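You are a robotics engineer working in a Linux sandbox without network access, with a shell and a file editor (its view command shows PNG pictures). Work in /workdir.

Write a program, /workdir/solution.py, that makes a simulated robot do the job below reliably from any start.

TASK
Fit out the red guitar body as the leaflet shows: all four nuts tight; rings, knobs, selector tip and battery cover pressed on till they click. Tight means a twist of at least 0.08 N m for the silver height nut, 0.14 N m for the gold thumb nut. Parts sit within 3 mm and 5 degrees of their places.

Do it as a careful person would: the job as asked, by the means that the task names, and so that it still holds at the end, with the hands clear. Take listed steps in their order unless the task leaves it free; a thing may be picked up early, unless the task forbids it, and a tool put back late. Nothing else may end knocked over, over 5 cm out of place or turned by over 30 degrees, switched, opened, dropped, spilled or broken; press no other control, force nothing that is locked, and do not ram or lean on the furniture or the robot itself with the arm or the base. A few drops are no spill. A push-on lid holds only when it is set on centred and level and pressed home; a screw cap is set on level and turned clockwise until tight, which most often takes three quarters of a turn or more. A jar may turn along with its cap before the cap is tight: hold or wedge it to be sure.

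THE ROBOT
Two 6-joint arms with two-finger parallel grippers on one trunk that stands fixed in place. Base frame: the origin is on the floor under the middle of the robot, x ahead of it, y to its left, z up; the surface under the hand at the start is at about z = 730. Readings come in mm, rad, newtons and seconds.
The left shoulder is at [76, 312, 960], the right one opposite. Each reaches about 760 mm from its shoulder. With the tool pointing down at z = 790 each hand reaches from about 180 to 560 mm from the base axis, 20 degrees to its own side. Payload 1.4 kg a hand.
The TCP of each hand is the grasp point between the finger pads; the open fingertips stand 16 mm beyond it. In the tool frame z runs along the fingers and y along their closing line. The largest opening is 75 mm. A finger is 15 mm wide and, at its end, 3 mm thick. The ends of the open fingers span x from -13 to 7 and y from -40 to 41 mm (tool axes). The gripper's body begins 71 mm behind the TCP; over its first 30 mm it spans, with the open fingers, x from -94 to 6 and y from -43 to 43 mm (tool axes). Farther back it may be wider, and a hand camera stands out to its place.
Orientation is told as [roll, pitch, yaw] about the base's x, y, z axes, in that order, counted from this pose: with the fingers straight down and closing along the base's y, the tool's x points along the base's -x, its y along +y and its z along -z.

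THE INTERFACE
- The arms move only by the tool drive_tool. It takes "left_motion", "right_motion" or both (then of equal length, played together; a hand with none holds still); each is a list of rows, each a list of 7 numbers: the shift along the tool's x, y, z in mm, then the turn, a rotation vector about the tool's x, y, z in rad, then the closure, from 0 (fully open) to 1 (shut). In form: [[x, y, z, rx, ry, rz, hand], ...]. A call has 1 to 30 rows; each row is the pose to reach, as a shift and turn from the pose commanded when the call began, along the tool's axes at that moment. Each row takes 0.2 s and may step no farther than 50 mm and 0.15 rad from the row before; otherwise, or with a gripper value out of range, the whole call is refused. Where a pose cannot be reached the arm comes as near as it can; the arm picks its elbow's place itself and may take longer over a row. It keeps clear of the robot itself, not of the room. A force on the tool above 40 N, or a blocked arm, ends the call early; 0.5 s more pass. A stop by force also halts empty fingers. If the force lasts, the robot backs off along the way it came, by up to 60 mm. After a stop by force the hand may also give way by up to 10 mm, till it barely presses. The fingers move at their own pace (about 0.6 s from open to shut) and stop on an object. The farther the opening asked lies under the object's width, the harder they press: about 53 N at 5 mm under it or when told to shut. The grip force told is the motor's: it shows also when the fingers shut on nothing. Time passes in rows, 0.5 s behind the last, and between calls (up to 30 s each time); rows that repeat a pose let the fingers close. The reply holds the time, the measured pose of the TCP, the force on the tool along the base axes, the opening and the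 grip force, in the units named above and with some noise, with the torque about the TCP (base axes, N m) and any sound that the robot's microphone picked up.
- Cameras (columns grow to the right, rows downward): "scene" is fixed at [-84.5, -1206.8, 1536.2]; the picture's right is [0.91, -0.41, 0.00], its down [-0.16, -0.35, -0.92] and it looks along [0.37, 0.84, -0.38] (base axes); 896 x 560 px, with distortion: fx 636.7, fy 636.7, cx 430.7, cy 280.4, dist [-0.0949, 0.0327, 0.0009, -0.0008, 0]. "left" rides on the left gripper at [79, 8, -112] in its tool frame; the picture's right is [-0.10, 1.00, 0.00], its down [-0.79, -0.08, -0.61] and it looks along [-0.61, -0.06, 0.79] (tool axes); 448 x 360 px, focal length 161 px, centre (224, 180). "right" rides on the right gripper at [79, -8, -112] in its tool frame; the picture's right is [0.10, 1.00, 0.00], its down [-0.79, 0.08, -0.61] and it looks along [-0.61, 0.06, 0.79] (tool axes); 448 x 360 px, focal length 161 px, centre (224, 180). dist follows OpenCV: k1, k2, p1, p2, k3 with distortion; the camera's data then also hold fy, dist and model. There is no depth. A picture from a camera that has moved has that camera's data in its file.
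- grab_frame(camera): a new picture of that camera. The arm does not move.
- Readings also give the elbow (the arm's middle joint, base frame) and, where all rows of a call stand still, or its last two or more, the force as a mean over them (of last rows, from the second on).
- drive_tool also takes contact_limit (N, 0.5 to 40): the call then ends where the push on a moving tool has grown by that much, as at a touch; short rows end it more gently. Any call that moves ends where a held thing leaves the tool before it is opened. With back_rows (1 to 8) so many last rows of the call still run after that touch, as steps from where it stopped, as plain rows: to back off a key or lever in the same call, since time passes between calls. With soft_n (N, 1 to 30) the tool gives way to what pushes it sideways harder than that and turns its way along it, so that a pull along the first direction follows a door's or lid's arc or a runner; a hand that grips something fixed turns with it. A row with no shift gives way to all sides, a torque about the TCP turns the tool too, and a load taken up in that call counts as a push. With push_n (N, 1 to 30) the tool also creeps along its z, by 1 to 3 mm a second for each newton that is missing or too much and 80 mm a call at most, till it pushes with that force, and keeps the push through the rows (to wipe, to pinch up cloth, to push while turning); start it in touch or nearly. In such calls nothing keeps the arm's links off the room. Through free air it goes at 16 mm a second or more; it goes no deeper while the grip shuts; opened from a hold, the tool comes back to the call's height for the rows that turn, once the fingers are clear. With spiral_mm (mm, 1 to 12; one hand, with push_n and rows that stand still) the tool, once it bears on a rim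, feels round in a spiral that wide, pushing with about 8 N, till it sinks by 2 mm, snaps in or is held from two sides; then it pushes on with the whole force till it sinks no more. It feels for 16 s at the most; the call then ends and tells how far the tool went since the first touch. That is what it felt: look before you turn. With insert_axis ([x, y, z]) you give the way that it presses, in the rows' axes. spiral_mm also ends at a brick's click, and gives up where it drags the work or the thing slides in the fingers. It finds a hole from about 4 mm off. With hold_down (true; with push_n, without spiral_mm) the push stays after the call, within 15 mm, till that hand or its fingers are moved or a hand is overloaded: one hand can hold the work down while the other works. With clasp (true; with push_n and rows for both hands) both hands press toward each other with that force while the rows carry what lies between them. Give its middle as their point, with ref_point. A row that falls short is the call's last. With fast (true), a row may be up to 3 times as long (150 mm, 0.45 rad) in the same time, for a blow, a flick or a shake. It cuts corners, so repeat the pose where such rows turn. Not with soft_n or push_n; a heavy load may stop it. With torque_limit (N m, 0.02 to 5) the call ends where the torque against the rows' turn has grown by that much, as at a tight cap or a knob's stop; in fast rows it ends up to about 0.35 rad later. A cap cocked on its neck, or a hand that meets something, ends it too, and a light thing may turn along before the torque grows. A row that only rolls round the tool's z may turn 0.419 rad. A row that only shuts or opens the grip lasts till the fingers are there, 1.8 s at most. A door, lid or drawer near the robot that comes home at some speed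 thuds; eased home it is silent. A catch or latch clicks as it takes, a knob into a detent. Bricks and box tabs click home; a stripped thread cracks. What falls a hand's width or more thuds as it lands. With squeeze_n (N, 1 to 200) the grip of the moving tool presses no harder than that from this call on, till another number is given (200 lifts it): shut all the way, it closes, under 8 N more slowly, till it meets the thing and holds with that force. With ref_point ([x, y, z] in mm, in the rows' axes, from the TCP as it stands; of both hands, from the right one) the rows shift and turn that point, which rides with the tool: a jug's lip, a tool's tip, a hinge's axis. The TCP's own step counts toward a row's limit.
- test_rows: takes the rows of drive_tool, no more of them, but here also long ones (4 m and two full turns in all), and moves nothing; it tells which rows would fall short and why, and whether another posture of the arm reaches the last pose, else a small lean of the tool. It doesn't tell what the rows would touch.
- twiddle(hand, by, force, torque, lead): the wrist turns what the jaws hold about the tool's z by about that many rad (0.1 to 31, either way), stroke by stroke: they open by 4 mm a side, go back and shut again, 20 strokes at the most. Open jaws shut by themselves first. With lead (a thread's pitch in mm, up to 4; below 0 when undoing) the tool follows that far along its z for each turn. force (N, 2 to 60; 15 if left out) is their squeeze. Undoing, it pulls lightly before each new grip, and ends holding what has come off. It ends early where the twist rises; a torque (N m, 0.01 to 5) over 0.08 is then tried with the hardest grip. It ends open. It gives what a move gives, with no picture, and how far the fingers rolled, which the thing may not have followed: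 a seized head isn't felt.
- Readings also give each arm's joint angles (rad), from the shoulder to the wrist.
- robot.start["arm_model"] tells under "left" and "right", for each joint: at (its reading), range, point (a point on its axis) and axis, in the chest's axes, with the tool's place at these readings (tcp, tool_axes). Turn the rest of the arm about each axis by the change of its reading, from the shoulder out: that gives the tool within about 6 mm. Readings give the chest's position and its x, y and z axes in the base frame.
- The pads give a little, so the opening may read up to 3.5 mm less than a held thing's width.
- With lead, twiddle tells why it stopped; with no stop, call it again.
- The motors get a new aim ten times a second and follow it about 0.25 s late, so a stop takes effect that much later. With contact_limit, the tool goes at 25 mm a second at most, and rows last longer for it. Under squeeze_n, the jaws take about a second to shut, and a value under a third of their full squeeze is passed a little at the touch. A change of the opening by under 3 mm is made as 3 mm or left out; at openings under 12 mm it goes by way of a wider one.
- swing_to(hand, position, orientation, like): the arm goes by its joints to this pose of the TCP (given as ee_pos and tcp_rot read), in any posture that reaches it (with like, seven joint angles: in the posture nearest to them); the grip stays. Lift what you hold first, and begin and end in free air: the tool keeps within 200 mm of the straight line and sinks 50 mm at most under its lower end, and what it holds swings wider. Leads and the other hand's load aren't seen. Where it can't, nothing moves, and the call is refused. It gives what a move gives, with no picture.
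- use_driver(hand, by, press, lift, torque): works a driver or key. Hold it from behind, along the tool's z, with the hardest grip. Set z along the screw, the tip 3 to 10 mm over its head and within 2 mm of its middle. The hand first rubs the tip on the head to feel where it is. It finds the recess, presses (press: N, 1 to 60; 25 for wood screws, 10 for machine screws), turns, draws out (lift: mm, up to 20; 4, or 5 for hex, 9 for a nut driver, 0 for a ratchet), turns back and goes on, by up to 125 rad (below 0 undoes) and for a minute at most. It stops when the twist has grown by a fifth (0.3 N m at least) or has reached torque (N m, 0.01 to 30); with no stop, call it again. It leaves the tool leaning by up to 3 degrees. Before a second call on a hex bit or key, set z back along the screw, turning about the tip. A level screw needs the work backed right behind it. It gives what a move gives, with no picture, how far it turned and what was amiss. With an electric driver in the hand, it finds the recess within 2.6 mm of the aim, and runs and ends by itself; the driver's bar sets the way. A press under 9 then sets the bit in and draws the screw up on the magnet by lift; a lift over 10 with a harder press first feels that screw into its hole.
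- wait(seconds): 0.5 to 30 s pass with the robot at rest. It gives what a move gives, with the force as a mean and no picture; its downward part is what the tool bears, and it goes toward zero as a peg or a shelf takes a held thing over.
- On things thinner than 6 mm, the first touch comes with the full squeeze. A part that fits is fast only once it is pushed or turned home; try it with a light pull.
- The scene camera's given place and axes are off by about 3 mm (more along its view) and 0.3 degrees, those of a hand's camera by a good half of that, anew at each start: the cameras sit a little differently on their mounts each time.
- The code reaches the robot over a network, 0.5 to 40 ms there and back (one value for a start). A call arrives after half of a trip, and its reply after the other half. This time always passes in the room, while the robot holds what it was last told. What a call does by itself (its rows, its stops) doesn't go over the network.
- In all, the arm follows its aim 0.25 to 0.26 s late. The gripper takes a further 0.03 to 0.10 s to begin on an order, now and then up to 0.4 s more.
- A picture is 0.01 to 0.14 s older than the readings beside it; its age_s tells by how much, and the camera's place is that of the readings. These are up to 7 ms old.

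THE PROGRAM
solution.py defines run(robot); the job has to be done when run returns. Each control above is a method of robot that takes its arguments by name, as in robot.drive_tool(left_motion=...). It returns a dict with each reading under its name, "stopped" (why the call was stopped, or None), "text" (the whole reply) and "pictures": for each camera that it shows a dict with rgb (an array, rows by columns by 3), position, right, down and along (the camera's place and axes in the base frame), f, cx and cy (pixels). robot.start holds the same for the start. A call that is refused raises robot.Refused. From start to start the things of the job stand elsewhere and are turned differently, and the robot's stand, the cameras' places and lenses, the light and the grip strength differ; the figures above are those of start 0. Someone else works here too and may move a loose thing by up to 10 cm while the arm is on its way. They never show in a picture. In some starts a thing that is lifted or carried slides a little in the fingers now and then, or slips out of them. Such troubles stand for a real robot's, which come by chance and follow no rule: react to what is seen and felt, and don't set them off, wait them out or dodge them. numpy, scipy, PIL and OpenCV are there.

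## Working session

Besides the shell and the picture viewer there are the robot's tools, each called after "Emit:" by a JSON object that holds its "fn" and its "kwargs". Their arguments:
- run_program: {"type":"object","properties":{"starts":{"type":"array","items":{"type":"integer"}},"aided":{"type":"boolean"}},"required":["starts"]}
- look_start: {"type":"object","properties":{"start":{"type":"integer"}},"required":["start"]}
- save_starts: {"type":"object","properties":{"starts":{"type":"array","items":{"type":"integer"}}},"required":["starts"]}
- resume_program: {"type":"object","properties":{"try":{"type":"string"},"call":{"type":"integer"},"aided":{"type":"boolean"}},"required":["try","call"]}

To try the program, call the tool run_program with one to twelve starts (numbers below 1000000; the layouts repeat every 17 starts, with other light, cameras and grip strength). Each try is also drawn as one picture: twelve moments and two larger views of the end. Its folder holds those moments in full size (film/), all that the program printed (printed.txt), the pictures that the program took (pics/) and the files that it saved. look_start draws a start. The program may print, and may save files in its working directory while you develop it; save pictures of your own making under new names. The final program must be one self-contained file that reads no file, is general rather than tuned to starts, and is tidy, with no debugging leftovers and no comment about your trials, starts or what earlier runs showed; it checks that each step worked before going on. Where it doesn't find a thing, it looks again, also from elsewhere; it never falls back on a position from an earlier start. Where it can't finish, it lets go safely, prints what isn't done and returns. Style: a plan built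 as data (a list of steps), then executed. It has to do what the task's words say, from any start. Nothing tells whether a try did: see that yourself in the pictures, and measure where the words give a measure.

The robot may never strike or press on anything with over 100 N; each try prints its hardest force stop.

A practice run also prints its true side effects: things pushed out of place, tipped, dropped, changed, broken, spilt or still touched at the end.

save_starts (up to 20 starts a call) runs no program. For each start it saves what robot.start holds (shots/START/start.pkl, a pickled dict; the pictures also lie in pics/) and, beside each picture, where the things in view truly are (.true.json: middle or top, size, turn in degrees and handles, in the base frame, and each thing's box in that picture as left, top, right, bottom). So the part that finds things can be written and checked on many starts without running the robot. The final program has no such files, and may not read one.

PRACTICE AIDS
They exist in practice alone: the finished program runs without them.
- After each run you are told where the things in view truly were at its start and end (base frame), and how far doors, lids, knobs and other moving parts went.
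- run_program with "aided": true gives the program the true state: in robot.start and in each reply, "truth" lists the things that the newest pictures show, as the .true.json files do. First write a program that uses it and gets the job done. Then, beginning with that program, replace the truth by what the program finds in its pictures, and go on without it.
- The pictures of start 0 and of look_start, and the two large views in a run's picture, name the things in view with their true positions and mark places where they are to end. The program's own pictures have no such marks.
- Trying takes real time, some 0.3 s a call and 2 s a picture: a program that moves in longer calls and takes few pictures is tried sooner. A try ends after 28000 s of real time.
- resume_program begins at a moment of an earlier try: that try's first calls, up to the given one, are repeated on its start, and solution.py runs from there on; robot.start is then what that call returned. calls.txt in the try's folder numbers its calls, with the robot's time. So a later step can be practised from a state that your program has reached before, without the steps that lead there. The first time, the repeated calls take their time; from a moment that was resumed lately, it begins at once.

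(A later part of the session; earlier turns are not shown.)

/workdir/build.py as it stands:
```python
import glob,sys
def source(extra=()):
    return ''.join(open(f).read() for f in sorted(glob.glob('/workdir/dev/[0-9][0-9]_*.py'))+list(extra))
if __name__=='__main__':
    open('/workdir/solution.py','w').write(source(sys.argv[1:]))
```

```bash
cd /workdir; sed -n 268,385p dev/70_act.py; cat dev/80_job.py
```

```text
        miss = hand.come_down(move.tool, 20, 1.5)
        say(f"  {hand.side} tilt {np.degrees(angle(move.tool[:3, 2], -Z)):.0f} final {move.final} opening {hand.opening:.0f} miss {miss[:3]}")
        if np.linalg.norm(miss) > 4:
            raise Trouble(f"the fingers did not get round the {part.kind.name}")
        hand.grip(0, squeeze_n=200)
        say(f"  width {hand.width} of {move.width}")
        if not -3.6 < hand.width - move.width < 2.5 or hand.width < 1:
            raise Trouble(f"the {part.kind.name} did not lie between the fingers as planned")
        hand.load, hand.hold = part, inv(move.tool) @ part.pose
        hand.hold[::2, 3] = (inv(hand.pose) @ part.pose)[::2, 3]
        hand.grasp = hand.hold
        self.set_down = [T for T in self.set_down if np.linalg.norm(T[:3, 3] - part.place) > 45]
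        self.chart.forget(part.kind, part.place, part.kind.radius + 25)
        hand.rise(35)
        self.trying = None
        self.refit_load(hand, self.look(hand))

    def holds(self, hand):
        """Whether a hand has a load; one that has slipped out is struck off the list of the parts."""
        if hand.load and hand.width < 1:
            say("  lost the load")
            self.parts = [part for part in self.parts if part is not hand.load]
            hand.load = self.trying = None
        return hand.load is not None

    def refit_load(self, hand, view):
        """Bring the hold up to date with a picture; gives how far the load has moved in the fingers."""
        part, start, R = hand.load, view.tool @ hand.hold, view.tool[:3, :3]
        if not self.holds(hand):
            raise Trouble(f"the {part.kind.name} slipped out of the fingers")
        sight = unit(start[:3, 3] - view.eye)
        cov = in_axes(R, spread([1.2, 0.5, 1.2], [0.01, 0.02, 0.015]))
        cov[:3, :3] -= 0.9 * np.outer(cov[:3, :3] @ sight, cov[:3, :3] @ sight) / (sight @ cov[:3, :3] @ sight)
        result = fit([view], part.kind.shape, start, cov, (4, 3, 2), view.tool @ hand.grasp)
        likeness, steps = Likeness(part.kind, [view], start[:3, 3]), RANDOM.normal(size=(300, 2))
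        slid = evolve(likeness, Rotation.from_rotvec(steps[:, :1] * 0.15 * R[:, 1]).as_matrix() @ start[:3, :3],
                      start[:3, 3] + steps[:, 1:] * 4 * Z, [1.5 * Z], [0.06 * R[:, 1]], (1.2, 1.2, 0.5, 0.5, 0.5))
        other = fit([view], part.kind.shape, slid, cov, (2, 2))
        gain = likeness.of(other.pose) - likeness.of(result.pose)
        if gain > 0.15 and other.score > result.score + 0.08 and other.found > 1.2 * result.found:
            result, hand.grasp = other, inv(view.tool) @ other.pose
        moved = apart(start, result.pose, part.kind.radius)
        note(tag="load", twist=twist_to(hand.hold, inv(view.tool) @ result.pose), score=result.score, pose=result.pose, view=view.pose, kind=part.kind.name)
        if result.score > 0.3:
            hand.hold = inv(view.tool) @ result.pose
        part.pose = view.tool @ hand.hold
        say(f"    load {result.score:.2f} found {result.found:.0f}/{other.found:.0f} value {likeness.of(result.pose):.2f} gain {gain:.2f} moved {moved:.1f} {against_truth(hand, part)}")
        return moved

    def put(self, hand, target, drop=4):
        """Set the load down on the bench, aslant if it has to be and will fall upright."""
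        part = hand.load
        kind, ground = part.kind, self.ground(part)
        spot = np.r_[target[:2, 3], ground.height(target[:2, 3])]
        slants, axis = np.linspace(-1, 1, 17) * kind.topple * (target[2, 2] > 0.9), hand.hold[1, :3]
        rolled = kind.rolls and target[2, 2] > 0.9 and abs(axis[2]) > 0.9
        slants, axis, limits = (ROLLS, Y, ROLLING) if rolled else (slants, axis, {})
        turns = [target @ alike @ frame(R=rot(slant * axis)) for slant in slants for alike in kind.alike]
        tools = np.array([resting(kind, T[:3, :3], spot) for T in turns]) @ inv(hand.hold)
        cost, lift = pose_costs(hand, ground, tools, hand.width, drop, spare=0.02, **limits)
        cost += 5 * np.abs(slants).repeat(len(kind.alike))
        if not np.isfinite(cost.min()):
            raise Trouble(f"the {kind.name} can't be set down in this hold")
        tool = raised(tools[cost.argmin()], -1.5 if rolled else lift[cost.argmin()])
        hand.travel(raised(tool, HOVER), 3)
        self.watch(hand, part)
        if self.ground(part).height(apply(tool @ hand.hold, kind.skin)[:, :2]).max() > spot[2] + 1:
            raise Trouble(f"the place to set the {kind.name} down was taken")
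        self.trying = tool
        hand.settle(raised(tool, 14), 2.5)
        miss = hand.glide(tool)
        say(f"  put at {spot} tilt {np.degrees(angle(tool[:3, 2], -Z)):.0f} slant {np.degrees(slants[cost.argmin() // len(kind.alike)]):.0f} lift {lift[cost.argmin()]:.1f} miss {miss[:3]}")
        if miss[2] > 6:
            hand.rise(HOVER)
            raise Trouble(f"something was in the way of setting the {kind.name} down")
        part.pose, part.seen_at, self.trying = resting(kind, target[:3, :3], spot), np.inf, None
        self.let_go(hand)
        if rolled:
            hand.glide(hand.pose @ frame(-20 * Z), shake=())
        self.set_down += [part.pose] * kind.plain
        self.chart.expect(part)
        hand.rise(HOVER)
        self.watch(hand)
        return spot

    def let_go(self, hand):
        part, hand.load = hand.load, None
        for opening in (hand.width + 5, self.ground(part).opening(hand.geometry, hand.pose, hand.width + 1)):
            hand.grip(opening)

    def fetch(self, step, goal):
        """Take a part in a hold in which it can be fitted, setting it down between holds if need be; gives the hand."""
        near = None
        for moves in range(7):
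            part, move = self.sight(step, goal, near, MOVE_COST * (1 + moves))
            self.pick(part, move)
            if move.final:
                return move.hand
            near = self.put(move.hand, move.target)
        raise Trouble(f"no good hold of the {step.kind.name} was found")

    def recover(self):
        """After a trouble, rise clear, and set a part that is still held down on the bench."""
        hand = self.busy
        hand.relax()
        self.loosen(1.5, 1.5)
        if not self.holds(hand) and hand.opening == 0:
            hand.grip(hand.width + 2 * LEAST_ROOM, squeeze_n=200)
        if self.trying is not None:
            self.failed.append(self.trying)
        place, self.trying = hand.pose[:3, 3], None
        with contextlib.suppress(Trouble):
            hand.rise(max(-hand.headroom(hand.pose), 5))
        if not self.holds(hand):
            self.watch_spot(hand, [*place[:2], BOARD_Z - BODY_Z], 230)
            return
        self.refit_load(hand, self.look(hand))
        kind = hand.load.kind


# ---------------------------------------------------------------- the job


@dataclass(eq=False)
class Step:
    """One part of the leaflet, and how it goes on."""
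    number: int  # of the leaflet's picture
    kind: Kind
    seat: tuple  # the part's middle when it is home
    entry: float  # how far over its seat, or its first thread, it meets the rim
    drop: float = 0.0  # how far over its seat it may be let go
    thread: float = 0.0  # how far it is screwed down
    twist: float = 0.0  # and with how many N m at least
    clicks: float = 0.0  # the most force (N) with which it is pressed till it clicks
    on: Kind = None  # the fitted part that it goes onto and is lined up with
    covers: str = None  # the pocket that it hides

    def goal(self, base=None):
        """Where the part goes in; on a base, it follows that one's play."""
        pose = frame(np.add(self.seat, self.thread * Z))
        return pose if base is None else base.pose @ inv(base.seat) @ pose


PLAN = [
    Step(2, HEIGHT_NUT, (BRIDGE_X, BRIDGE_Y, 6), 14.5, drop=2, thread=5, twist=0.08),
    Step(2, HEIGHT_NUT, (BRIDGE_X, -BRIDGE_Y, 6), 14.5, drop=2, thread=5, twist=0.08),
    Step(2, TAILPIECE, (TAIL_X, 0, 9), 22.5, drop=6),
    Step(3, BRIDGE, (BRIDGE_X, 0, 15), 11.5, drop=4),
    Step(3, THUMB_NUT, (TAIL_X, TAIL_Y, 22), 3.2, thread=6, twist=0.14),
    Step(3, THUMB_NUT, (TAIL_X, -TAIL_Y, 22), 3.2, thread=6, twist=0.14),
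    Step(4, SILVER_PICKUP, (PICKUP_X[0], 0, -1), 14, drop=6, covers="silver pickup"),
    Step(4, BLACK_PICKUP, (PICKUP_X[1], 0, -1), 14, drop=6, covers="black pickup"),
    Step(5, RING, (PICKUP_X[0], 0, 4), 11.6, clicks=32, on=SILVER_PICKUP),
    Step(5, RING, (PICKUP_X[1], 0, 4), 11.6, clicks=32, on=BLACK_PICKUP),
    Step(6, BATTERY, (*BATTERY_AT, -14), 22.5, drop=16),
    Step(6, SELECTOR, (*SELECTOR_AT, 5), 16, drop=5, covers="selector"),
    Step(6, PLATE, (*PLATE_AT, 2), 14.5, drop=5, covers="plate"),
    Step(7, COVER, (BATTERY_AT[0] + 0.3, BATTERY_AT[1] + 0.7, 5), 4, clicks=26, covers="battery"),
    Step(7, TIP, (*SELECTOR_AT, 23.5), 11.5, clicks=26, on=SELECTOR),
    Step(7, KNOB, (PLATE_AT[0] + SHAFT_X, PLATE_AT[1], 15), 12, clicks=32, on=PLATE),
    Step(7, KNOB, (PLATE_AT[0] - SHAFT_X, PLATE_AT[1], 15), 12, clicks=32, on=PLATE),
]
TRIES = 8
FAULTS = (Trouble, ValueError, cv2.error)  # the last two come from a fit that has nothing to go by


def do_step(bench, step):
    """Carry one step out, with new tries after troubles."""
    part = None
    for tries_left in reversed(range(TRIES)):
        try:
            if part not in bench.parts or not part.fitted:
                part = bench.place(step)
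            bench.make_sure(part, step)
            if step.thread:
                bench.tighten(part, step)
            bench.loosen(0.5, 1.0)
            return
        except FAULTS as trouble:
            say(f"  TROUBLE {trouble} | {last_stop()}")
            with contextlib.suppress(*FAULTS):
                bench.recover()
            if not tries_left:
                raise Trouble(f"at step {step.number} of the leaflet, {trouble}") from trouble


def run(robot):
    bench, left = Bench(robot), list(PLAN)
    try:
        bench.start_up()
        say(known_parts(bench))
        while left:
            do_step(bench, left[0])
            del left[0]
    except FAULTS as trouble:
        print(f"Stopped: {trouble}.")
    for hand in sorted(bench.hands, key=lambda hand: hand is not bench.busy):
        with contextlib.suppress(Trouble):
            hand.travel(PARKED)
    print("Not done: " + ", ".join(step.kind.name for step in left) if left else "The guitar is fitted out.")
```

```bash
cd /workdir; for r in 035_start194 037_start211 037_start228 ; do echo == $r; ls runs/$r | tr '\n' ' '; grep -n -i -E "tailpiece|slide|trouble" runs/$r/say.txt | cut -c1-200 | head -30; done; diff dev_037/55_plan.py dev/55_plan.py; cat tmp/t5.py; cat tmp/sec.sh
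```

```text
== 035_start194
calls.txt film film.png log.pkl pics printed.txt say.txt solution.py 171:tailpiece t 1095 call 488 real 859 cpu 97
176:  slide by [ 5.5 -9.5  0. ] left tilt 2
183:  slide by [-3.  -5.2  0. ] left tilt 0
431:  TROUBLE no way was found to take the silver pickup | 
440:  TROUBLE no way was found to take the silver pickup | 
451:  TROUBLE no way was found to take the silver pickup | 
== 037_start211
calls.txt film film.png log.pkl pics printed.txt say.txt solution.py 177:tailpiece t 1142 call 516 real 848 cpu 85
182:  slide by [ -0. -11.   0.] left tilt 0
532:  TROUBLE the arm was stopped on its way | stops so far: 1 | stopped in row 4 (left hand): the held thing left the tool; the commanded pose is now the measured one
== 037_start228
calls.txt film film.png log.pkl pics printed.txt say.txt solution.py 166:tailpiece t 1189 call 512 real 909 cpu 118
171:  slide by [ -0. -11.   0.] left tilt 0
14a15,16
> ROLLS = np.array([-0.65, 0.65])  # the slants from which a bar that is held by its top and bottom falls upright
> ROLLING = dict(room=1.5, cant_limit=0.85)  # how near and how far aslant the fingers may come for that
177a180,182
>             for roll in ROLLS if kind.rolls and pose[2, 2] > 0.9 and part.pose[2, 2] < 0.7 else ():
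>                 rolled = resting(kind, pose[:3, :3] @ rot(roll * Y), pose[:3, 3] + kind.bottom * Z)
>                 aslant = np.minimum(aslant, grasp_costs(hands, ground, kind, rolled, drop=1, **ROLLING)[0])
249a255,258
>     def brink(place):
>         return min((place[:2] - TABLE.min(0)).min(), (TABLE.max(0) - place[:2]).min())
> 
>     least = max(12, min(brink(part.place) - 1, part.kind.radius + 12))
253,254c262
<         brink = min((end[:2] - TABLE.min(0)).min(), (TABLE.max(0) - end[:2]).min())
<         if brink > 12 and (sunk(swept) <= np.maximum(sunk(skin), 2)).all():
---
>         if brink(end) > least and (sunk(swept) <= np.maximum(sunk(skin), 2)).all():
257c265
<             options.append((min(take, slide_on) + length / 60 + 40 / brink, shift))
---
>             options.append((min(take, slide_on) + length / 60 + 40 / brink(end), shift))
from rl import *
d=readlog('/workdir/runs/037_start229'); G=geos(d)
class R:
    start=d['start']; truth=None
    class Refused(Exception): pass
b=Bench(R()); import lib; lib.say=print
for h in b.hands: h.geometry.body=G[h.side].body; h.geometry.errors=G[h.side].errors; h.ground=b.bare
for kind,up,spot in ((BRIDGE,X,(-214,82,-36)),(BRIDGE,X,(-229,-145,-36)),(TAILPIECE,X,(250,-100,-36)),(TAILPIECE,X,(300,80,-36)),(TIP,-Z,(292,-78,-36))):
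    step=next(s for s in PLAN if s.kind is kind)
    for yaw in (0,1.6,3.1):
        t=time.time(); part=Part(kind,resting(kind,rot(yaw*Z)@turn_onto(up,Z) if up[2]>=0 else OVER[:3,:3],np.array(spot,float))); m=plan_move(b.hands,Ground([]),part,step,step.goal())
        print(kind.name,yaw,m and (m.hand.side,m.width,m.target[:3,3].round(),m.target[2,2].round(2),(inv(m.tool)@part.pose)[:3,3].round(1),round(np.degrees(angle(m.tool[:3,2],-Z)))),'%.1fs'%(time.time()-t))
#!/bin/bash
# sec.sh RUN from to [width]
awk "/^$2/{f=1} /^$3/{if(f&&n)exit} f{n++;print}" /workdir/runs/$1/say.txt | sed 's/stopped in //; s/(\(left\|right\) hand): the //; s/ by the amount//; s/; the commanded pose is now the measured one//; s/  */ /g; s/\[ /[/g' | cut -c1-${4:-150}
```

```bash
cd /workdir; cat dev/60_see.py; cat dev/25_kinds.py
```

```text
# ---------------------------------------------------------------- recognising and locating the parts

FLAT = spread([1.5, 1.5, 0.3], 0.015)  # how far off the pose of a part that lies flat may be
NET_WIDTHS = (20, 32, 40, 40)
NET_DOWN, NET_UP = (1, 2, 2, 1), (0, 1, 1)  # the residual layers at each level


def recognise(rgb):
    """Label a picture at half its size with a small U-shaped convolutional net.

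    The channels are the chance of each kind of part, that of any part, and how far up
    its own axis (0 to 1) the part's visible surface is.
    """
    stream = io.BytesIO(zlib.decompress(base64.b85decode("".join(NET_WEIGHTS.split()))))

    def layer(x, n, size=1):
        scale, bias = np.frombuffer(stream.read(4 * n), "<f2").reshape(2, n).astype(np.float32)
        weights = np.frombuffer(stream.read(size * size * x.shape[2] * n), np.int8).reshape(size, size, -1, n) * scale
        padded = np.pad(x, [(size // 2,) * 2] * 2 + [(0, 0)])
        return bias + sum(padded[i:i + len(x), j:j + x.shape[1]] @ weights[i, j] for i, j in np.ndindex(size, size))

    def residual(x, times):
        for _ in range(times):
            x = x + np.maximum(layer(x, x.shape[2], 3), 0)
        return x

    x = np.sqrt(np.pad(rgb, [(0, -n % 16) for n in rgb.shape[:2]] + [(0, 0)], "edge") / np.float32(255)) * 4 - 2.4
    levels = []
    for n, times in zip(NET_WIDTHS, NET_DOWN):
        x = np.concatenate([x[i::2, j::2] for i, j in np.ndindex(2, 2)], 2)
        x = residual(np.maximum(layer(x, n, 1 if levels else 3), 0), times)
        levels.append(x)
    for skip, times in zip(levels[-2::-1], NET_UP):
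        x = residual(skip + layer(x, skip.shape[2]).repeat(2, 0).repeat(2, 1), times)
    x = layer(x, len(KINDS) + 2)[:rgb.shape[0] // 2, :rgb.shape[1] // 2]
    odds = np.exp(x[..., :-1] - x[..., :-1].max(2, keepdims=True))
    chance = odds[..., 1:] / odds.sum(2, keepdims=True)
    return np.dstack([chance, chance.sum(2), x[..., -1]])


class Chart:
    """How strongly each kind of part has been seen on each spot of the bench; near and new pictures count most."""

    CELL = 4.0

    def __init__(self, ground, body):
        axes = [np.arange(a, a + n * ground.CELL, self.CELL) for a, n in zip(ground.CORNER, ground.SIZE)]
        self.xy = np.stack(np.meshgrid(*axes), -1)
        self.height = ground.height(self.xy)
        on_table = ((self.xy > TABLE.min(0)) & (self.xy < TABLE.max(0))).all(2)
        self.bench = on_table & (self.height < 1) & (self.xy @ body[0, :2] + body[0, 3] > TRUNK_CORNER[0] + 50)
        self.seen = np.zeros((*self.height.shape, len(KINDS)), np.float32)
        self.weight = np.zeros(self.height.shape, np.float32)

    def add(self, view, screens):
        points = np.dstack([self.xy, self.height + 7])
        distance = np.linalg.norm(points - view.eye, axis=2)
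        ok = self.bench & (distance < np.minimum(480, 2.8 * (view.eye[2] - self.height)))
        ok[ok] = view.shows(points[ok], 4, screens)
        weight = (200 / distance[ok]) ** 4
        self.weight[ok] = np.minimum(self.weight[ok], 0.6) + weight
        i, j = np.clip(view.project(points[ok])[0] / 2, 0, view.size / 2 - 1).astype(int).T
        self.seen[ok] += (weight / self.weight[ok])[:, None] * (view.labels[j, i, :len(KINDS)] - self.seen[ok])

    def forget(self, kind, place, radius):
        near = np.linalg.norm(self.xy - place[:2], axis=2) < radius
        self.seen[near, KINDS.index(kind)], self.weight[near] = 0, np.minimum(self.weight[near], 0.1)

    def expect(self, part):
        """Enter a part that has just been set down."""
        near = np.linalg.norm(self.xy - part.place[:2], axis=2) < np.sqrt(part.kind.area / np.pi)
        self.seen[near], self.weight[near] = np.eye(len(KINDS))[KINDS.index(part.kind)], 0.6

    def spots(self, kind, taken, n):
        """The n likeliest places of this kind, away from those that are taken."""
        sigma = 0.5 * kind.radius + 3
        mass = cv2.GaussianBlur(self.seen[..., KINDS.index(kind)], (0, 0), sigma / self.CELL)
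        mass *= 2 * np.pi * (sigma ** 2 + 0.25 * kind.radius ** 2) / kind.area
        found = []
        for i in range(len(taken) + n):
            peak = np.unravel_index(mass.argmax(), mass.shape)
            spot = taken[i][:2] if i < len(taken) else self.xy[peak]
            if i >= len(taken) and mass[peak] > 0.1:
                found.append(np.r_[spot, self.height[peak]])
            mass[np.linalg.norm(self.xy - spot, axis=2) < kind.radius + 14] = 0
        return found


class Likeness:
    """How well a part at given poses matches some pictures: their labels (up to 1) and their edges (as much again)."""

    def __init__(self, kind, views, place):
        self.kind, self.looks = kind, []
        z = kind.skin[:, 2]
        self.level = (z - kind.bottom) / (kind.top - kind.bottom) if kind.gold is None else z > kind.gold
        for view in views:
            labels = view.labels
            own, other = labels[..., KINDS.index(kind)], labels[..., -2] - labels[..., KINDS.index(kind)]
            uv = np.stack(np.meshgrid(*[np.arange(0.5, n, 2) for n in view.size]), -1)
            middle, depth = view.project(place)
            near = np.linalg.norm(uv - middle, axis=2) < (1.5 * kind.radius + 30) * view.f / depth
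            rays, clear = view.rays(uv[near]), np.zeros(own.shape, np.float32)
            beyond = view.eye + rays * ((place[2] + 1 - view.eye[2]) / np.minimum(rays[:, 2], -0.05))[:, None]
            clear[near] = view.shows(beyond, 0, FIXTURES[:1], kind.shape)
            gain = 2 * own + other - 1
            if kind.gold is None:
                cue = own * (not kind.two_sided), labels[..., -1]
            else:
                cue = (own + other) * clear, view.gold
            labels = np.dstack([np.where(clear > 0, gain, 0.6 * np.maximum(gain, 0)), *cue, clear])
            self.looks.append((view, labels, np.linalg.norm(view.eye - place) ** -2))

    def __call__(self, R, p, blur=None):
        total = sum(weight * (self.filling(view, labels, R, p) + (self.edges(view, labels, R, p, blur) if blur else 0))
                    for view, labels, weight in self.looks)
        return total / sum(weight for _, _, weight in self.looks)

    def of(self, pose):
        return self(pose[None, :3, :3], pose[None, :3, 3], 0.5)[0]

    def filling(self, view, labels, R, p):
        kind = self.kind
        points = kind.skin @ R.transpose(0, 2, 1) + p[:, None]
        area = np.maximum((unit(view.eye - p)[:, None] @ R)[:, 0] @ kind.facing.T, 0) / kind.area
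        uv = view.project(points)[0]
        gain, trust, level, _ = sample(labels, uv / 2 - 0.25).transpose(2, 0, 1)
        area *= in_sight(view, points, uv)
        return (area * (gain - 1.2 * trust * np.abs(level - self.level))).sum(1)

    def edges(self, view, labels, R, p, blur):
        eye = ((view.eye - p)[:, None] @ R)[:, 0]
        e = self.kind.shape.edges
        seen = self.kind.edge_sights[(unit(eye) @ SIGHTS.T).argmax(1)]
        sight = unit(eye[:, None] - e[:, :3])
        f1, f2 = (sight * e[:, 6:9]).sum(-1), (sight * e[:, 9:12]).sum(-1)
        seen = seen & np.where(e[:, 12] > 0, f1 * f2 < 0, np.maximum(f1, f2) > 0.12)
        i, j = np.nonzero(seen)
        points = (R[i] @ e[j, :3, None])[..., 0] + p[i]
        uv = view.project(points)[0]
        along = view.project(points + 0.1 * (R[i] @ e[j, 3:6, None])[..., 0])[0] - uv
        weight = e[j, 13] * np.linalg.norm(along, axis=1) * in_sight(view, points, uv)
        weight *= sample_list(labels, uv / 2 - 0.25)[:, 3]
        xx, xy, yy = sample_list(view.slopes(blur), uv).T
        dx, dy = unit(along).T
        across = xx * dy * dy - 2 * xy * dx * dy + yy * dx * dx
        lengthwise = xx * dx * dx + 2 * xy * dx * dy + yy * dy * dy
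        found = np.sqrt(np.maximum(across - 0.5 * lengthwise, 0))
        usual = self.kind.edge_length * view.f / np.linalg.norm(view.eye - p, axis=1) * 0.1
        return 2 * np.bincount(i, weight * (found - 0.3), len(R)) / usual


def gilding(kind, view, pose):
    """The share of a part's visible surface that has the colour of gold."""
    points = apply(pose, kind.skin)
    area = np.maximum(kind.facing @ (unit(view.eye - pose[:3, 3]) @ pose[:3, :3]), 0) * view.shows(points)
    return area @ sample_list(view.gold, view.project(points)[0] / 2 - 0.25)[:, 0] / (area.sum() + 1e-3)


def sample_list(image, uv):
    if not len(uv):
        return np.zeros((0, image.shape[2]))
    padded = np.pad(uv, [(0, -len(uv) % 256), (0, 0)])
    return sample(image, padded.reshape(-1, 256, 2)).reshape(len(padded), -1)[:len(uv)]


def in_sight(view, points, uv):
    """Which of these points lie in the picture and not behind the board's edge."""
    share = np.clip((BOARD_Z - BODY_Z - points[..., 2:]) / (view.eye[2] - points[..., 2:]), 0, 1)
    crossing = points[..., :2] + share * (view.eye[:2] - points[..., :2])
    behind = (share[..., 0] > 0.005) & ((crossing > BOARD.min(0)) & (crossing < BOARD.max(0))).all(-1)
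    return ((uv > 0) & (uv < view.size)).all(-1) & ~behind


def evolve(value, R, p, shifts, turns, blurs, size=60):
    """A random search for the best pose: from these poses, along these shifts and turns, in ever smaller steps."""
    for i, blur in enumerate(blurs):
        best, scale = np.argsort(-value(R, p, blur))[np.arange(size) % 5], 0.72 ** i * (np.arange(size) >= 5)[:, None]
        shift, turn = (scale * RANDOM.normal(size=(size, len(ways))) @ np.array(ways) for ways in (shifts, turns))
        R, p = Rotation.from_rotvec(turn).as_matrix() @ R[best], p[best] + shift
    values = value(R, p, blurs[-1])
    return frame(p[values.argmax()], R[values.argmax()])


def shows_bore(kind, views, pose):
    """Whether there is a dark spot in the middle of the upper end of a part that stands."""
    disc = apply(pose, at_height(np.vstack([circle(r) for r in (0.5, 1.5, 2.5, 3.2)]), kind.top))
    reds = [sample_list(view.pixels, view.project(disc)[0])[:, 0] for view in views if view.shows(disc).all()]
    return sum(0.64 - red.min() / (red.max() + 1) for red in reds) > 0


def heading(kind, views, pose):
    """Of the two ways in which a part on its side may point, the one that its crest bears out."""
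    likeness = Likeness(kind, views, pose[:3, 3])

    def value(T):
        R, p = np.array([T[:3, :3]] * 60), T[:3, 3] + RANDOM.normal(size=(60, 3)) * [1, 1, 0]
        near = evolve(likeness, R, p, [X, Y], [Z / max(kind.radius, 10)], (1.2, 0.5, 0.5, 0.5))
        T = fit(views, kind.shape, T, FLAT, (3, 2)).pose
        crest = fit(views, kind.crest, T, spread(0.3, 0.003), (2,), screens=[(kind.shape, T)] * kind.rolls)
        return likeness.of(near) + (3 * crest.score if kind.rolls else np.log(crest.found + 0.1))

    turned = pose @ frame(R=rot(np.pi * unit(pose[2, :3] * [1, 1, 0])))
    return max((pose, turned), key=value)


def locate(kind, views, ground, spot, leaning=True):
    """The pose of a part near a spot that the pictures show best: flat, or leaning on something."""
    likeness = Likeness(kind, views, spot)
    feet = np.vstack([kind.corners, kind.skin[::3]])

    def gaps(R, p):
        points = feet @ R.transpose(0, 2, 1) + p[:, None]
        return points[..., 2] - ground.floor(points[..., :2])

    def standing(R, p, blur):
        p[:, 2] -= gaps(R, p).min(1)
        return likeness(R, p, blur)

    def free(R, p, blur):
        gap = gaps(R, p)
        return likeness(R, p, blur) - 0.04 * np.maximum(gap.min(1), 0) + 0.4 * np.minimum(gap + 0.5, 0).mean(1)

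    def rated(pose, unlikely=0.0):
        R, p = pose[None, :3, :3], pose[None, :3, 3]
        gap = gaps(R, p)[0]
        borne = apply(pose, feet[gap < max(gap.min(), 0) + 1.5])[:, :2].astype(np.float32)
        tipping = -cv2.pointPolygonTest(cv2.convexHull(borne), pose[:2, 3].tolist(), True)
        return free(R, p, 0.5)[0] - np.clip(0.03 * (tipping - 1), 0, 0.25) - unlikely, pose

    def leant(pose, slants):
        """The best pose near one that is turned by these shares of the likely slant about its own axes."""
        turns = pose[:3, :3].T / np.maximum(kind.levers, 17)[:, None]
        R = Rotation.from_rotvec(17 * slants @ turns).as_matrix() @ pose[:3, :3]
        p = pose[:3, 3] + RANDOM.normal(size=(len(R), 3)) * 3
        pose = evolve(free, R, p, 2 * np.eye(3), 4 * turns, (None, None, 1.2, 1.2, 1.2))
        pose = fit(views, kind.shape, pose, spread([2, 2, 1.2], 0.15), (3, 2, 2)).pose
        slant = min(angle(pose[:3, :3] @ up, Z) for up in kind.lies)
        return [rated(pose, 0.06)] if slant * kind.radius > 2.5 else []

    def best(n):
        return [pose for _, pose in sorted(found, key=lambda entry: -entry[0])[:n]]

    found = []
    for up in (up for up in kind.lies if up[2] >= 0 or not (kind.plain or kind.bore)):
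        for quarter in range(1 if kind.round and abs(up[2]) == 1 else 2 if kind.turns == 2 else 4):
            R = np.array([rot(yaw * Z) @ turn_onto(up, Z) for yaw in (quarter + np.arange(200) / 200) * np.pi / 2])
            p = spot + RANDOM.normal(size=(len(R), 3)) * (5 + 0.1 * kind.radius)
            blurs = (None, None, None, 1.2, 1.2, 0.5, 0.5, 0.5)
            found.append(rated(evolve(standing, R, p, 3 * np.eye(3), [0.25 * Z], blurs)))
    if kind.rolls:  # only its edges tell that a bar lies on its side
        scores = [fit(views, kind.shape, pose, FLAT, (3, 2)).score for _, pose in found]
        i = np.argmax([value + 4 * score for (value, _), score in zip(found, scores)])
        if found[i][1][2, 2] < 0.5 and scores[i] > 0.6:
            found, leaning = [found[i]], False
    for pose in best(2 * leaning):
        for axis, side in itertools.product(np.eye(3)[np.argsort(np.abs(pose[2, :3]))[:2]], (-1, 1)):
            shares = RANDOM.uniform(0.15, 1, (300, 1))
            found += leant(pose, shares * (side * axis + RANDOM.normal(size=(300, 3)) * 0.35))
    for pose in best(3 * leaning):
        found += leant(pose, RANDOM.normal(size=(300, 3)) * 0.25)
    pose = best(1)[0]
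    if kind.crest and abs(pose[2, 2]) < 0.5:
        return heading(kind, views, pose)
    if kind.bore and pose[2, 2] > 0.9 and shows_bore(kind, views, pose):
        return pose @ OVER
    if kind.turns > 1:
        return pose
    return max((pose, pose @ frame(R=rot(np.pi * Z))),
               key=lambda T: fit(views, kind.shape, T, spread(1, 0.015), (3, 2)).found)


# ---------------------------------------------------------------- the parts and the ways to hold them

FULL_OPENING = 75.0
ROUND = 24  # so many turns about its axis stand for all those of a round part
PAD = np.array([[7, 16], [-7, 16], [-22, -10], [7, -10]], float)  # a finger's inner face (x, z)
OVER = frame(R=rot(np.pi * Y))  # turns a part upside down
LEANS = 48  # steps of the fingers' direction about the closing line
SIGHTS = unit(np.array([rot(2.4 * i * Z) @ [np.sqrt(1 - z * z), 0, z] for i, z in enumerate(np.linspace(-1, 1, 200))]))


def hand_points():
    """Points on the hand, how each moves with the opening and with the camera's side, and which are the fingertips'."""
    finger = [(x, y, 16, 1) for x in (-7.5, -2.5, 2.5, 7) for y in (0, 2.5)]
    finger += [(x, y, z, 1) for back, outer, z in ((-10.5, 3.4, 11), (-13.5, 4, 6), (-17, 4.6, 0), (-22, 5.2, -7))
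               for x in (back, 7) for y in (0, outer)]
    finger += [(x, y, z, 0) for back, outer, z in ((-36, 10, -21), (-50, 15, -35), (-92, 20, -50), (-92, 25, -64))
               for x, y in ((back, 0), (back, outer / 2), (back / 2, outer * 0.7), (8, 0), (8, outer))]
    finger += [(8, y, z, 0) for outer, z in ((7.5, -14), (12.5, -28), (17.5, -42)) for y in (0, outer)]
    points = [(x, side * y, z, side / 2, 0, tip) for x, y, z, tip in finger for side in (-1, 1)]
    body = [(x, -66) for x in (-94, -70, -45, -20, 8)] + [(-94, -101), (8, -101)]
    points += [(x, y, z, 0, 0, 0) for x, z in body for y in np.linspace(-44, 44, 6)]
    rim = [(x, -66) for x in (-82, -57, -32, -11, -2)] + [(8, -78), (8, -90)]
    points += [(x, y, z, 0, 0, 0) for x, z in rim for y in (-44, 44)]
    points += [(8, y, -66, 0, 0, 0) for y in (-35, -18, 18, 35)]
    camera = ((58, -108), (72, -98), (88, -104), (100, -120))
    points += [(x, y, z, 0, 1, 0) for x, z in camera for y in (-15, 0, 15)]
    points += [(-44 + x, y, z, 0, 0, 0) for z in (-150, -230) for x, y in circle(36, n=6)]
    points = np.array(points, float)
    return points[:, :3], points[:, 3:4] * Y, points[:, 4:5] * Y, points[:, 5].astype(int)


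HAND, HAND_OPENS, HAND_CAMERA, HAND_TIP = hand_points()


def hand_at(width, camera_y=0.0):
    return HAND + HAND_CAMERA * camera_y + HAND_OPENS * np.asarray(width, float)[..., None, None]


@dataclass(eq=False)
class Pinch:
    """Two opposite sides of a part: the middle between them, the closing line, the width,
    and half of the line along which the pads should touch."""
    centre: tuple
    axis: np.ndarray
    width: float
    line: np.ndarray
    cost: float = 0.0
    final: bool = True  # whether the part can be fitted in this hold


@dataclass(eq=False)
class Kind:
    name: str
    shape: Shape
    pinches: list
    turns: int = 2  # how many turns about its z leave it the same
    two_sided: bool = False  # the same upside down
    topple: float = 0.0  # the slant (rad) from which it is sure to fall upright
    lies: tuple = (Z,)  # which of its axes may point up where it is found
    rests: tuple = (Z,)  # and which when it is set down
    count: int = 1
    gold: float = None  # the height over which it is gold, if its colour tells how it lies
    gilt: tuple = (0, 1)  # the least and the most of its surface that may look golden
    plain: bool = False  # it has a top that no picture shows
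    bore: bool = False  # a dark hole shows when it stands on its head
    crest: Shape = None  # whose edges tell where its top is when it lies on its side
    rolls: bool = False  # from its side, it has to be rolled upright about its y

    def __post_init__(self):
        self.corners = self.shape.corners()
        self.skin, self.facing = self.shape.skin(300)
        self.area = np.maximum(self.facing @ unit(np.ones(3)), 0).sum()
        self.round = self.turns == ROUND
        self.radius = np.linalg.norm(self.corners[:, :2], axis=1).max()
        self.levers = np.linalg.norm(cross(self.corners[:, None], np.eye(3)), axis=2).max(0)
        self.girth = self.corners[:, :2].max(0).min()
        self.bottom, self.top = self.corners[:, 2].min(), self.corners[:, 2].max()
        alike = [rot(2 * np.pi * i / self.turns * Z) for i in range(self.turns)]
        self.alike = np.array([frame(R=R) for R in alike + [R @ OVER[:3, :3] for R in alike if self.two_sided]])
        spins = np.linspace(0, 2 * np.pi / ROUND, 4, endpoint=False) if self.round else [0]
        self.placings = np.vstack([frame(R=rot(spin * Z)) @ self.alike for spin in spins])

    def edge_sights(self):
        """For each way to look at the part, which of its edge samples it does not hide itself."""
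        e = self.shape.edges
        return np.array([~self.shape.blocks(e[:, :3] + 0.7 * (e[:, 6:9] + e[:, 9:12]), 170 * way) for way in SIGHTS])

    def edge_length(self):
        return np.mean([self.shape.seen_from(170 * way)[:, 13].sum() for way in SIGHTS[::10]])

    def nearest(self, pose, other):
        """Of the poses that leave the part lying as it does, the one nearest to the other."""
        best = min(pose @ self.alike, key=lambda T: apart(T, other))
        return frame(pose[:3, 3], turn_onto(other[:3, 2], best[:3, 2]) @ other[:3, :3]) if self.round else best

    def pad_spots(self, pinch, R):
        """Where on the pads a pinch may lie, the best place for each height, with the length that they touch."""
        spots = np.array([[x, 0, z] for x in np.arange(-8, 14.0) for z in np.arange(0, 25.0)])
        across = cross(pinch.axis, unit(pinch.line))
        touch = np.linspace(-1, 1, 15)[:, None] * pinch.line + np.array([-2, 0, 2])[:, None, None] * across
        edges = np.roll(PAD, -1, 0) - PAD
        inward = unit(np.c_[-edges[:, 1], edges[:, 0]])
        on_pad = (touch @ R + spots[:, None, None])[..., ::2] @ inward.T - (PAD * inward).sum(1)
        lengths = np.clip(on_pad.min(-1) + 0.5, 0, 1).mean(-1) * 2 * np.linalg.norm(pinch.line)
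        held = np.minimum(0.7 * lengths.min(1) + 0.3 * lengths.mean(1), 12) - 0.03 * np.abs(spots[:, 0] - 1)
        best = set()
        for up in self.lies:
            reversible = self.two_sided or self.round and not up[2]
            if abs(up @ pinch.axis) < 0.5 and abs(up @ R[:, 2]) > 0.3 and (reversible or up @ R[:, 2] < 0):
                levels = (spots @ (up @ R) / max(1, self.top / 5)).round()
                best |= {np.where(levels == level, held, 0).argmax() for level in np.unique(levels[held > 2.5])}
        return [(spots[i], held[i]) for i in sorted(best)]

    def grasps(self):
        """The tool's poses in the part's frame, and for each its pinch, its lean and its cost."""
        poses, rows = [], []
        for (i, pinch), lean in itertools.product(enumerate(self.pinches), range(LEANS)):
            along = rot(2 * np.pi * lean / LEANS * pinch.axis) @ (-Z if abs(pinch.axis[2]) < 0.5 else X)
            R = np.c_[cross(pinch.axis, along), pinch.axis, along]
            for spot, held in self.pad_spots(pinch, R):
                T = frame(pinch.centre - R @ spot, R)
                if self.shape.gap(apply(T, hand_at(pinch.width + 2) + np.arange(-3, 3)[:, None, None] * Z)).min() > 0:
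                    poses.append(T)
                    rows.append((i, lean, pinch.cost + 8 / held, pinch.width, pinch.final))
        pinch, lean, cost, width, final = np.array(rows).T
        return SimpleNamespace(poses=np.array(poses), pinch=pinch.astype(int), lean=lean.astype(int),
                               cost=cost, width=width, final=final > 0)

    def toppled(self):
        """For each slant, and each grasp of the part held so aslant, the like grasp of the upright part."""
        g, steps, found = self.grasps, round(self.topple * LEANS / (2 * np.pi)), {}
        for step, j in itertools.product(range(-steps, steps + 1), range(len(g.cost))):
            R = rot(2 * np.pi * step / LEANS * g.poses[j, :3, 1])
            place = resting(self, R, self.bottom * Z) @ g.poses[j, :, 3]
            like = (g.pinch == g.pinch[j]) & (g.lean == (g.lean[j] + step) % LEANS)
            far = np.where(like, np.abs(g.poses[:, 2, 3] - place[2]), np.inf)
            found.setdefault(step, []).append(far.argmin() if like.any() else j)
        return found


def resting(kind, R, spot):
    """The pose in which a part that is turned so stands on a spot."""
    return frame(spot - (kind.corners @ R.T)[:, 2].min() * Z, R)


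def either_way(*pinches):
    """These pinches, with the hand one way round and the other."""
    return [replace(pinch, axis=side * pinch.axis) for pinch in pinches for side in (-1, 1)]


def wall_pinches(centre, axis, width, reach):
    return either_way(*[Pinch(centre * axis + s * cross(Z, axis), axis, width, 4 * Z, 1, final=False)
                        for s in (-reach, 0, reach)])


SIDES = (Z, X, -X)
PICKUP_PINCHES = [Pinch((0, 0, 3), X, 38, 10 * Z), Pinch((0, 0, 0), Y, 70, 12 * Z, 3),
                  Pinch((0, 0, 0), Z, 26, 12 * X, 1, final=False)]
TAILPIECE = Kind("tailpiece", bar_shape(18, 102, 6.5, 41, 3.8),
                 [Pinch((0, y, 0), X, 18, 6.5 * Z, abs(y) / 15, final=abs(y) < 30) for y in (0, -22, 22, -44, 44)]
                 + either_way(Pinch((0, 0, 0), Z, 13, 9 * X, 1, final=False)), lies=SIDES, rests=SIDES, rolls=True)
HEIGHT_NUT = Kind("height nut", nut_shape(9.9, 4, 2.7),
                  [Pinch((0, 0, 0), Y, 20, 4 * Z), Pinch((0, 0, 0), Z, 8, 8 * X, 1, final=False)],
                  ROUND, True, 0.55, lies=(Z, X), rests=(Z, X), count=2, gilt=(0, 0.35))
BRIDGE = Kind("bridge", bar_shape(14, 92, 5, 37, 3.3),
              [Pinch((0, y, 0), X, 14, 5 * Z, abs(y) / 15, final=abs(y) < 30) for y in (0, -20, 20, -40, 40)]
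              + either_way(Pinch((0, 0, 0), Z, 10, 7 * X, 1, final=False)),
              lies=SIDES, rests=SIDES, crest=saddles_shape(), rolls=True)
THUMB_NUT = Kind("thumb nut", nut_shape(10.4, 6, 3.3),
                 [Pinch((0, 0, 0), Y, 21, 6 * Z), Pinch((0, 0, 0), Z, 12, 8 * X, 1, final=False)],
                 ROUND, topple=0.55, lies=(Z, X, -Z), rests=(Z, X), count=2, gold=-np.inf, gilt=(0.2, 1), plain=True)
SILVER_PICKUP, BLACK_PICKUP = (Kind(colour + " pickup", pickup_shape(), PICKUP_PINCHES, topple=0.4,
                                    lies=SIDES + (-Z,), rests=SIDES) for colour in ("silver", "black"))
RING = Kind("ring", ring_shape(),
            [Pinch((0, 0, 0), X, 52, 4 * Z), *wall_pinches(41, Y, 10, 9), *wall_pinches(22.9, X, 6.2, 24)], count=2)
BATTERY = Kind("battery", battery_shape(),
               either_way(Pinch((0, 0, 0), Y, 26, 8.5 * Z), Pinch((0, 0, 0), X, 48, 8.5 * Z, 1),
                          Pinch((0, 0, 0), Z, 17, 12 * Y, 1, final=False)),
               1, topple=0.4, lies=(Z, Y, -Y, -Z), rests=(Z, Y, -Y))
SELECTOR = Kind("selector", selector_shape(),
                [Pinch((0, 0, 0.4), Y, 15, 4.1 * Z), Pinch((0, 0, 12), Y, 3.6, 7 * Z, 2.5),
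                 Pinch((0, 0, -4.4), Y, 32, 4 * Z, 3, final=False)], ROUND, lies=(Z, np.array([0.897, 0, 0.442])))
PLATE_LIES = (Z, np.array([0, 0.933, 0.359]), np.array([0, -0.933, 0.359]))
PLATE = Kind("control plate", plate_shape(),
             either_way(*[Pinch((x, 0, -0.3), Y, 30, 8 * X, abs(x) / 15, final=not x) for x in (0, -SHAFT_X, SHAFT_X)],
                        *[Pinch((x, 0, 9), rot(turn * Z) @ X, 5.4, 5 * Z, 2, final=False)
                          for x in (-SHAFT_X, SHAFT_X) for turn in np.arange(4) * np.pi / 4],
                        *[Pinch((x, 0, -9), X, 20, 5 * Z, 5, final=False) for x in (-SHAFT_X, SHAFT_X)]),
             1, lies=PLATE_LIES, rests=PLATE_LIES, topple=0.3)
COVER = Kind("battery cover", cover_shape(),
             [Pinch((0, 0, 4), Y, 11.2, 5 * Z), Pinch((0, 0, 4), X, 33, 5 * Z, 0.5)], topple=0.4)
TIP = Kind("selector tip", tip_shape(), [Pinch((0, 0, -1.5), Y, 12, 7.5 * Z)], ROUND, topple=0.27,
           lies=(Z, X, -Z), rests=(Z, X), bore=True, crest=tip_shape())
KNOB = Kind("knob", knob_shape(), [Pinch((0, 0, -1), Y, 21, 7 * Z), Pinch((0, 0, 0), Z, 17, 8 * X, 1, final=False)],
            ROUND, topple=0.4, lies=(Z, X, -Z), rests=(Z, X), count=2, gold=8.3)
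KINDS = [TAILPIECE, HEIGHT_NUT, BRIDGE, THUMB_NUT, SILVER_PICKUP, BLACK_PICKUP, RING, BATTERY, SELECTOR, PLATE,
         COVER, TIP, KNOB]


@dataclass(eq=False)
class Part:
    kind: Kind
    pose: np.ndarray
    seen_at: float = np.inf  # from how far its pose was found
    fitted: bool = False
    seat: np.ndarray = None  # where a fitted part would be without any play
    turned: float = 0.0  # how far a nut has been turned on its post
    twists: list = field(default_factory=list)  # what was read while it turned freely

    @property
    def place(self):
        return self.pose[:3, 3]

    @property
    def upright(self):
        return (abs(self.pose[2, 2]) if self.kind.two_sided else self.pose[2, 2]) > 0.9995
```

```bash
cd /workdir; grep -n -E "^TABLE|^BOARD|^TRUNK|^BODY_Z|^SAFE_Z|^PARKED" dev/*.py; tmp/sec.sh 037_start211 tailpiece "height|bridge" 170 | head -24; cat rl.py | head -60; cat final.py
```

```text
dev/20_shapes.py:4:TABLE_Z, BOARD_Z, BODY_Z = 730.0, 742.0, 778.0
dev/20_shapes.py:113:BOARD, TABLE = rectangle(850, 330, 3.2, -20.1), rectangle(1400, 470, 0, 15)
dev/20_shapes.py:167:BOARD_MARKS = [(Shape(10).mark(BOARD, BOARD_Z - BODY_Z, weight=0.7), np.eye(4))]
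dev/40_arm.py:11:TRUNK_CORNER = (154.0, 846.0)  # x and z of the edge of the block that the arms stand on
dev/45_hand.py:5:SAFE_Z = 56.0  # over the body's top face, nothing of the job stands this high
dev/45_hand.py:6:PARKED = np.array([-0.75, 0.05, 1.75, 1.35, 1.57, 0.0])
tailpiece t 1142 call 516 real 848 cpu 85
 seen [1.03] [0.85] [-251.1 -194.9 -41.5] T0 err [0.6 0.2 0.5] trueT 0
 plan inf take inf onward 3.7 stops 0
 seen [1.18] [0.79] [-250.9 -194.8 -41.5] T0 err [0.8 0.3 0.5] trueT 0
 plan inf take inf onward 3.7 stops 0
 slide by [-0. -11. 0.] left tilt 0
 miss [0.4 -2.7 -1.5] z -20.5 F [0.2, -0.3, -1.8] w 0.0
 miss [-2.3 -8.4 -1.3] z -20.3 F [3.8, -0.9, -0.2] w 0.0
 seen [1.21] [0.85] [-254.1 -205.5 -41.5] T0 err [-0.5 -0.4 0.5] trueT 0
 plan 6.9 take 2.8 onward 3.7 stops 0
 seen [1.19, 0.78] [0.85, 0.91] [-254.8 -205.6 -41.5] T0 err [-1.1 -0.5 0.5] trueT 0
 left tilt 23 final True opening 27 miss [-0.5 0. 0. ]
 width 17.3 of 18.0
 load 0.85 found 94/91 value 0.51 gain 0.00 moved 0.5 err [-1.1 -0.4 -0.5] trueT 0
 fitting at tilt 23 lift 0.0
 load 0.80 found 80/79 value 0.54 gain 0.00 moved 0.9 err [-3. -2.6 1. ] trueT 0
 load 0.75 found 76/76 value 0.51 gain 0.01 moved 0.5 err [-3.1 -2.6 0.8] trueT 0
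 dab 0 aim [0. 0.] top 22.5 landed [0.2 1. 24.9] now [0.3 1.7 24.8]
 load 0.76 found 76/76 value 0.49 gain 0.00 moved 0.5 err [-2.2 -2.4 0.9] trueT 1
 dab 1 aim [0. -0.8] top 24.5 landed [-0.1 -2. 17.2] now [-0.1 -2. 17.2]
 sink left 1.5 z 23.7 F [1.0, -0.9, -0.2] w 17.0
 inspect 0.72/0.73 found 86/87 like 0.69 off [-0.5 -1. 0.3 0.1 -0. -0.1] true [-124.7 0.9 9. ] yaw 90.0 T 0
"read run logs"
from lib import *
def readlog(path):
    f=open(path+'/log.pkl','rb'); D=pickle.load(f)
    if 'log' in D: return D
    D['log']=[]
    while True:
        try: e=pickle.load(f)
        except (EOFError,pickle.UnpicklingError): return D
        if e['call']=='geo': D['geo']=e['geo']; D.setdefault('geos',[]).append((len(D['log']),e['geo']))
        else: D['log'].append(e)
def picture(e):
    p=dict(next(iter(e['reply']['pictures'].values()))); p['rgb']=cv2.imdecode(p['rgb'],1); return p
def geos(d):
    G={}
    for side,old in d['geo'].items():
        g=Geometry(d['start'],side); g.__dict__.update(old); G[side]=g
    return G
def pose_at(G,e,side): return G[side].tool(G[side].chain.inverse(read_pose(e['reply'],side)))
"final.py [OUT]: the tidy program, without the logging lines; lists unused names"
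import build,re,ast,sys,collections
src=''.join(l for l in build.source().splitlines(True) if not re.match(r'\s*(say|note)\(',l))
head=open('/workdir/dev/head.txt').read()
src=head+src
open(sys.argv[1] if len(sys.argv)>1 else '/workdir/tmp/final_solution.py','w').write(src)
tree=ast.parse(src)
for f in ast.walk(tree):
    if isinstance(f,ast.FunctionDef):
        st={n.id for n in ast.walk(f) if isinstance(n,ast.Name) and isinstance(n.ctx,ast.Store)}|{a.arg for a in f.args.args}
        ld={n.id for n in ast.walk(f) if isinstance(n,ast.Name) and isinstance(n.ctx,ast.Load)}
        for n in st-ld-{'_','self'}: print('unused',f.name,n)
code=src[:src.index('NET_WEIGHTS = ')]
names=[n.name for n in ast.walk(tree) if isinstance(n,(ast.FunctionDef,ast.ClassDef))]+[t.id for n in tree.body if isinstance(n,ast.Assign) for t in ast.walk(n) if isinstance(t,ast.Name) and isinstance(t.ctx,ast.Store)]
names+=[n.attr for n in ast.walk(tree) if isinstance(n,ast.Attribute) and isinstance(n.ctx,ast.Store)]
for n in set(names):
    if len(re.findall(r'\b'+n+r'\b',code))<2 and not n.startswith('__') and n not in('run','NET_WEIGHTS'): print('once',n)
L=code.splitlines(); print(len(L),'lines; long',sum(len(l)>120 for l in L),'max',max(map(len,L)), 'bytes',len(src))
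exec(compile(src,'final','exec'),{'__name__':'x'}) if False else None
```

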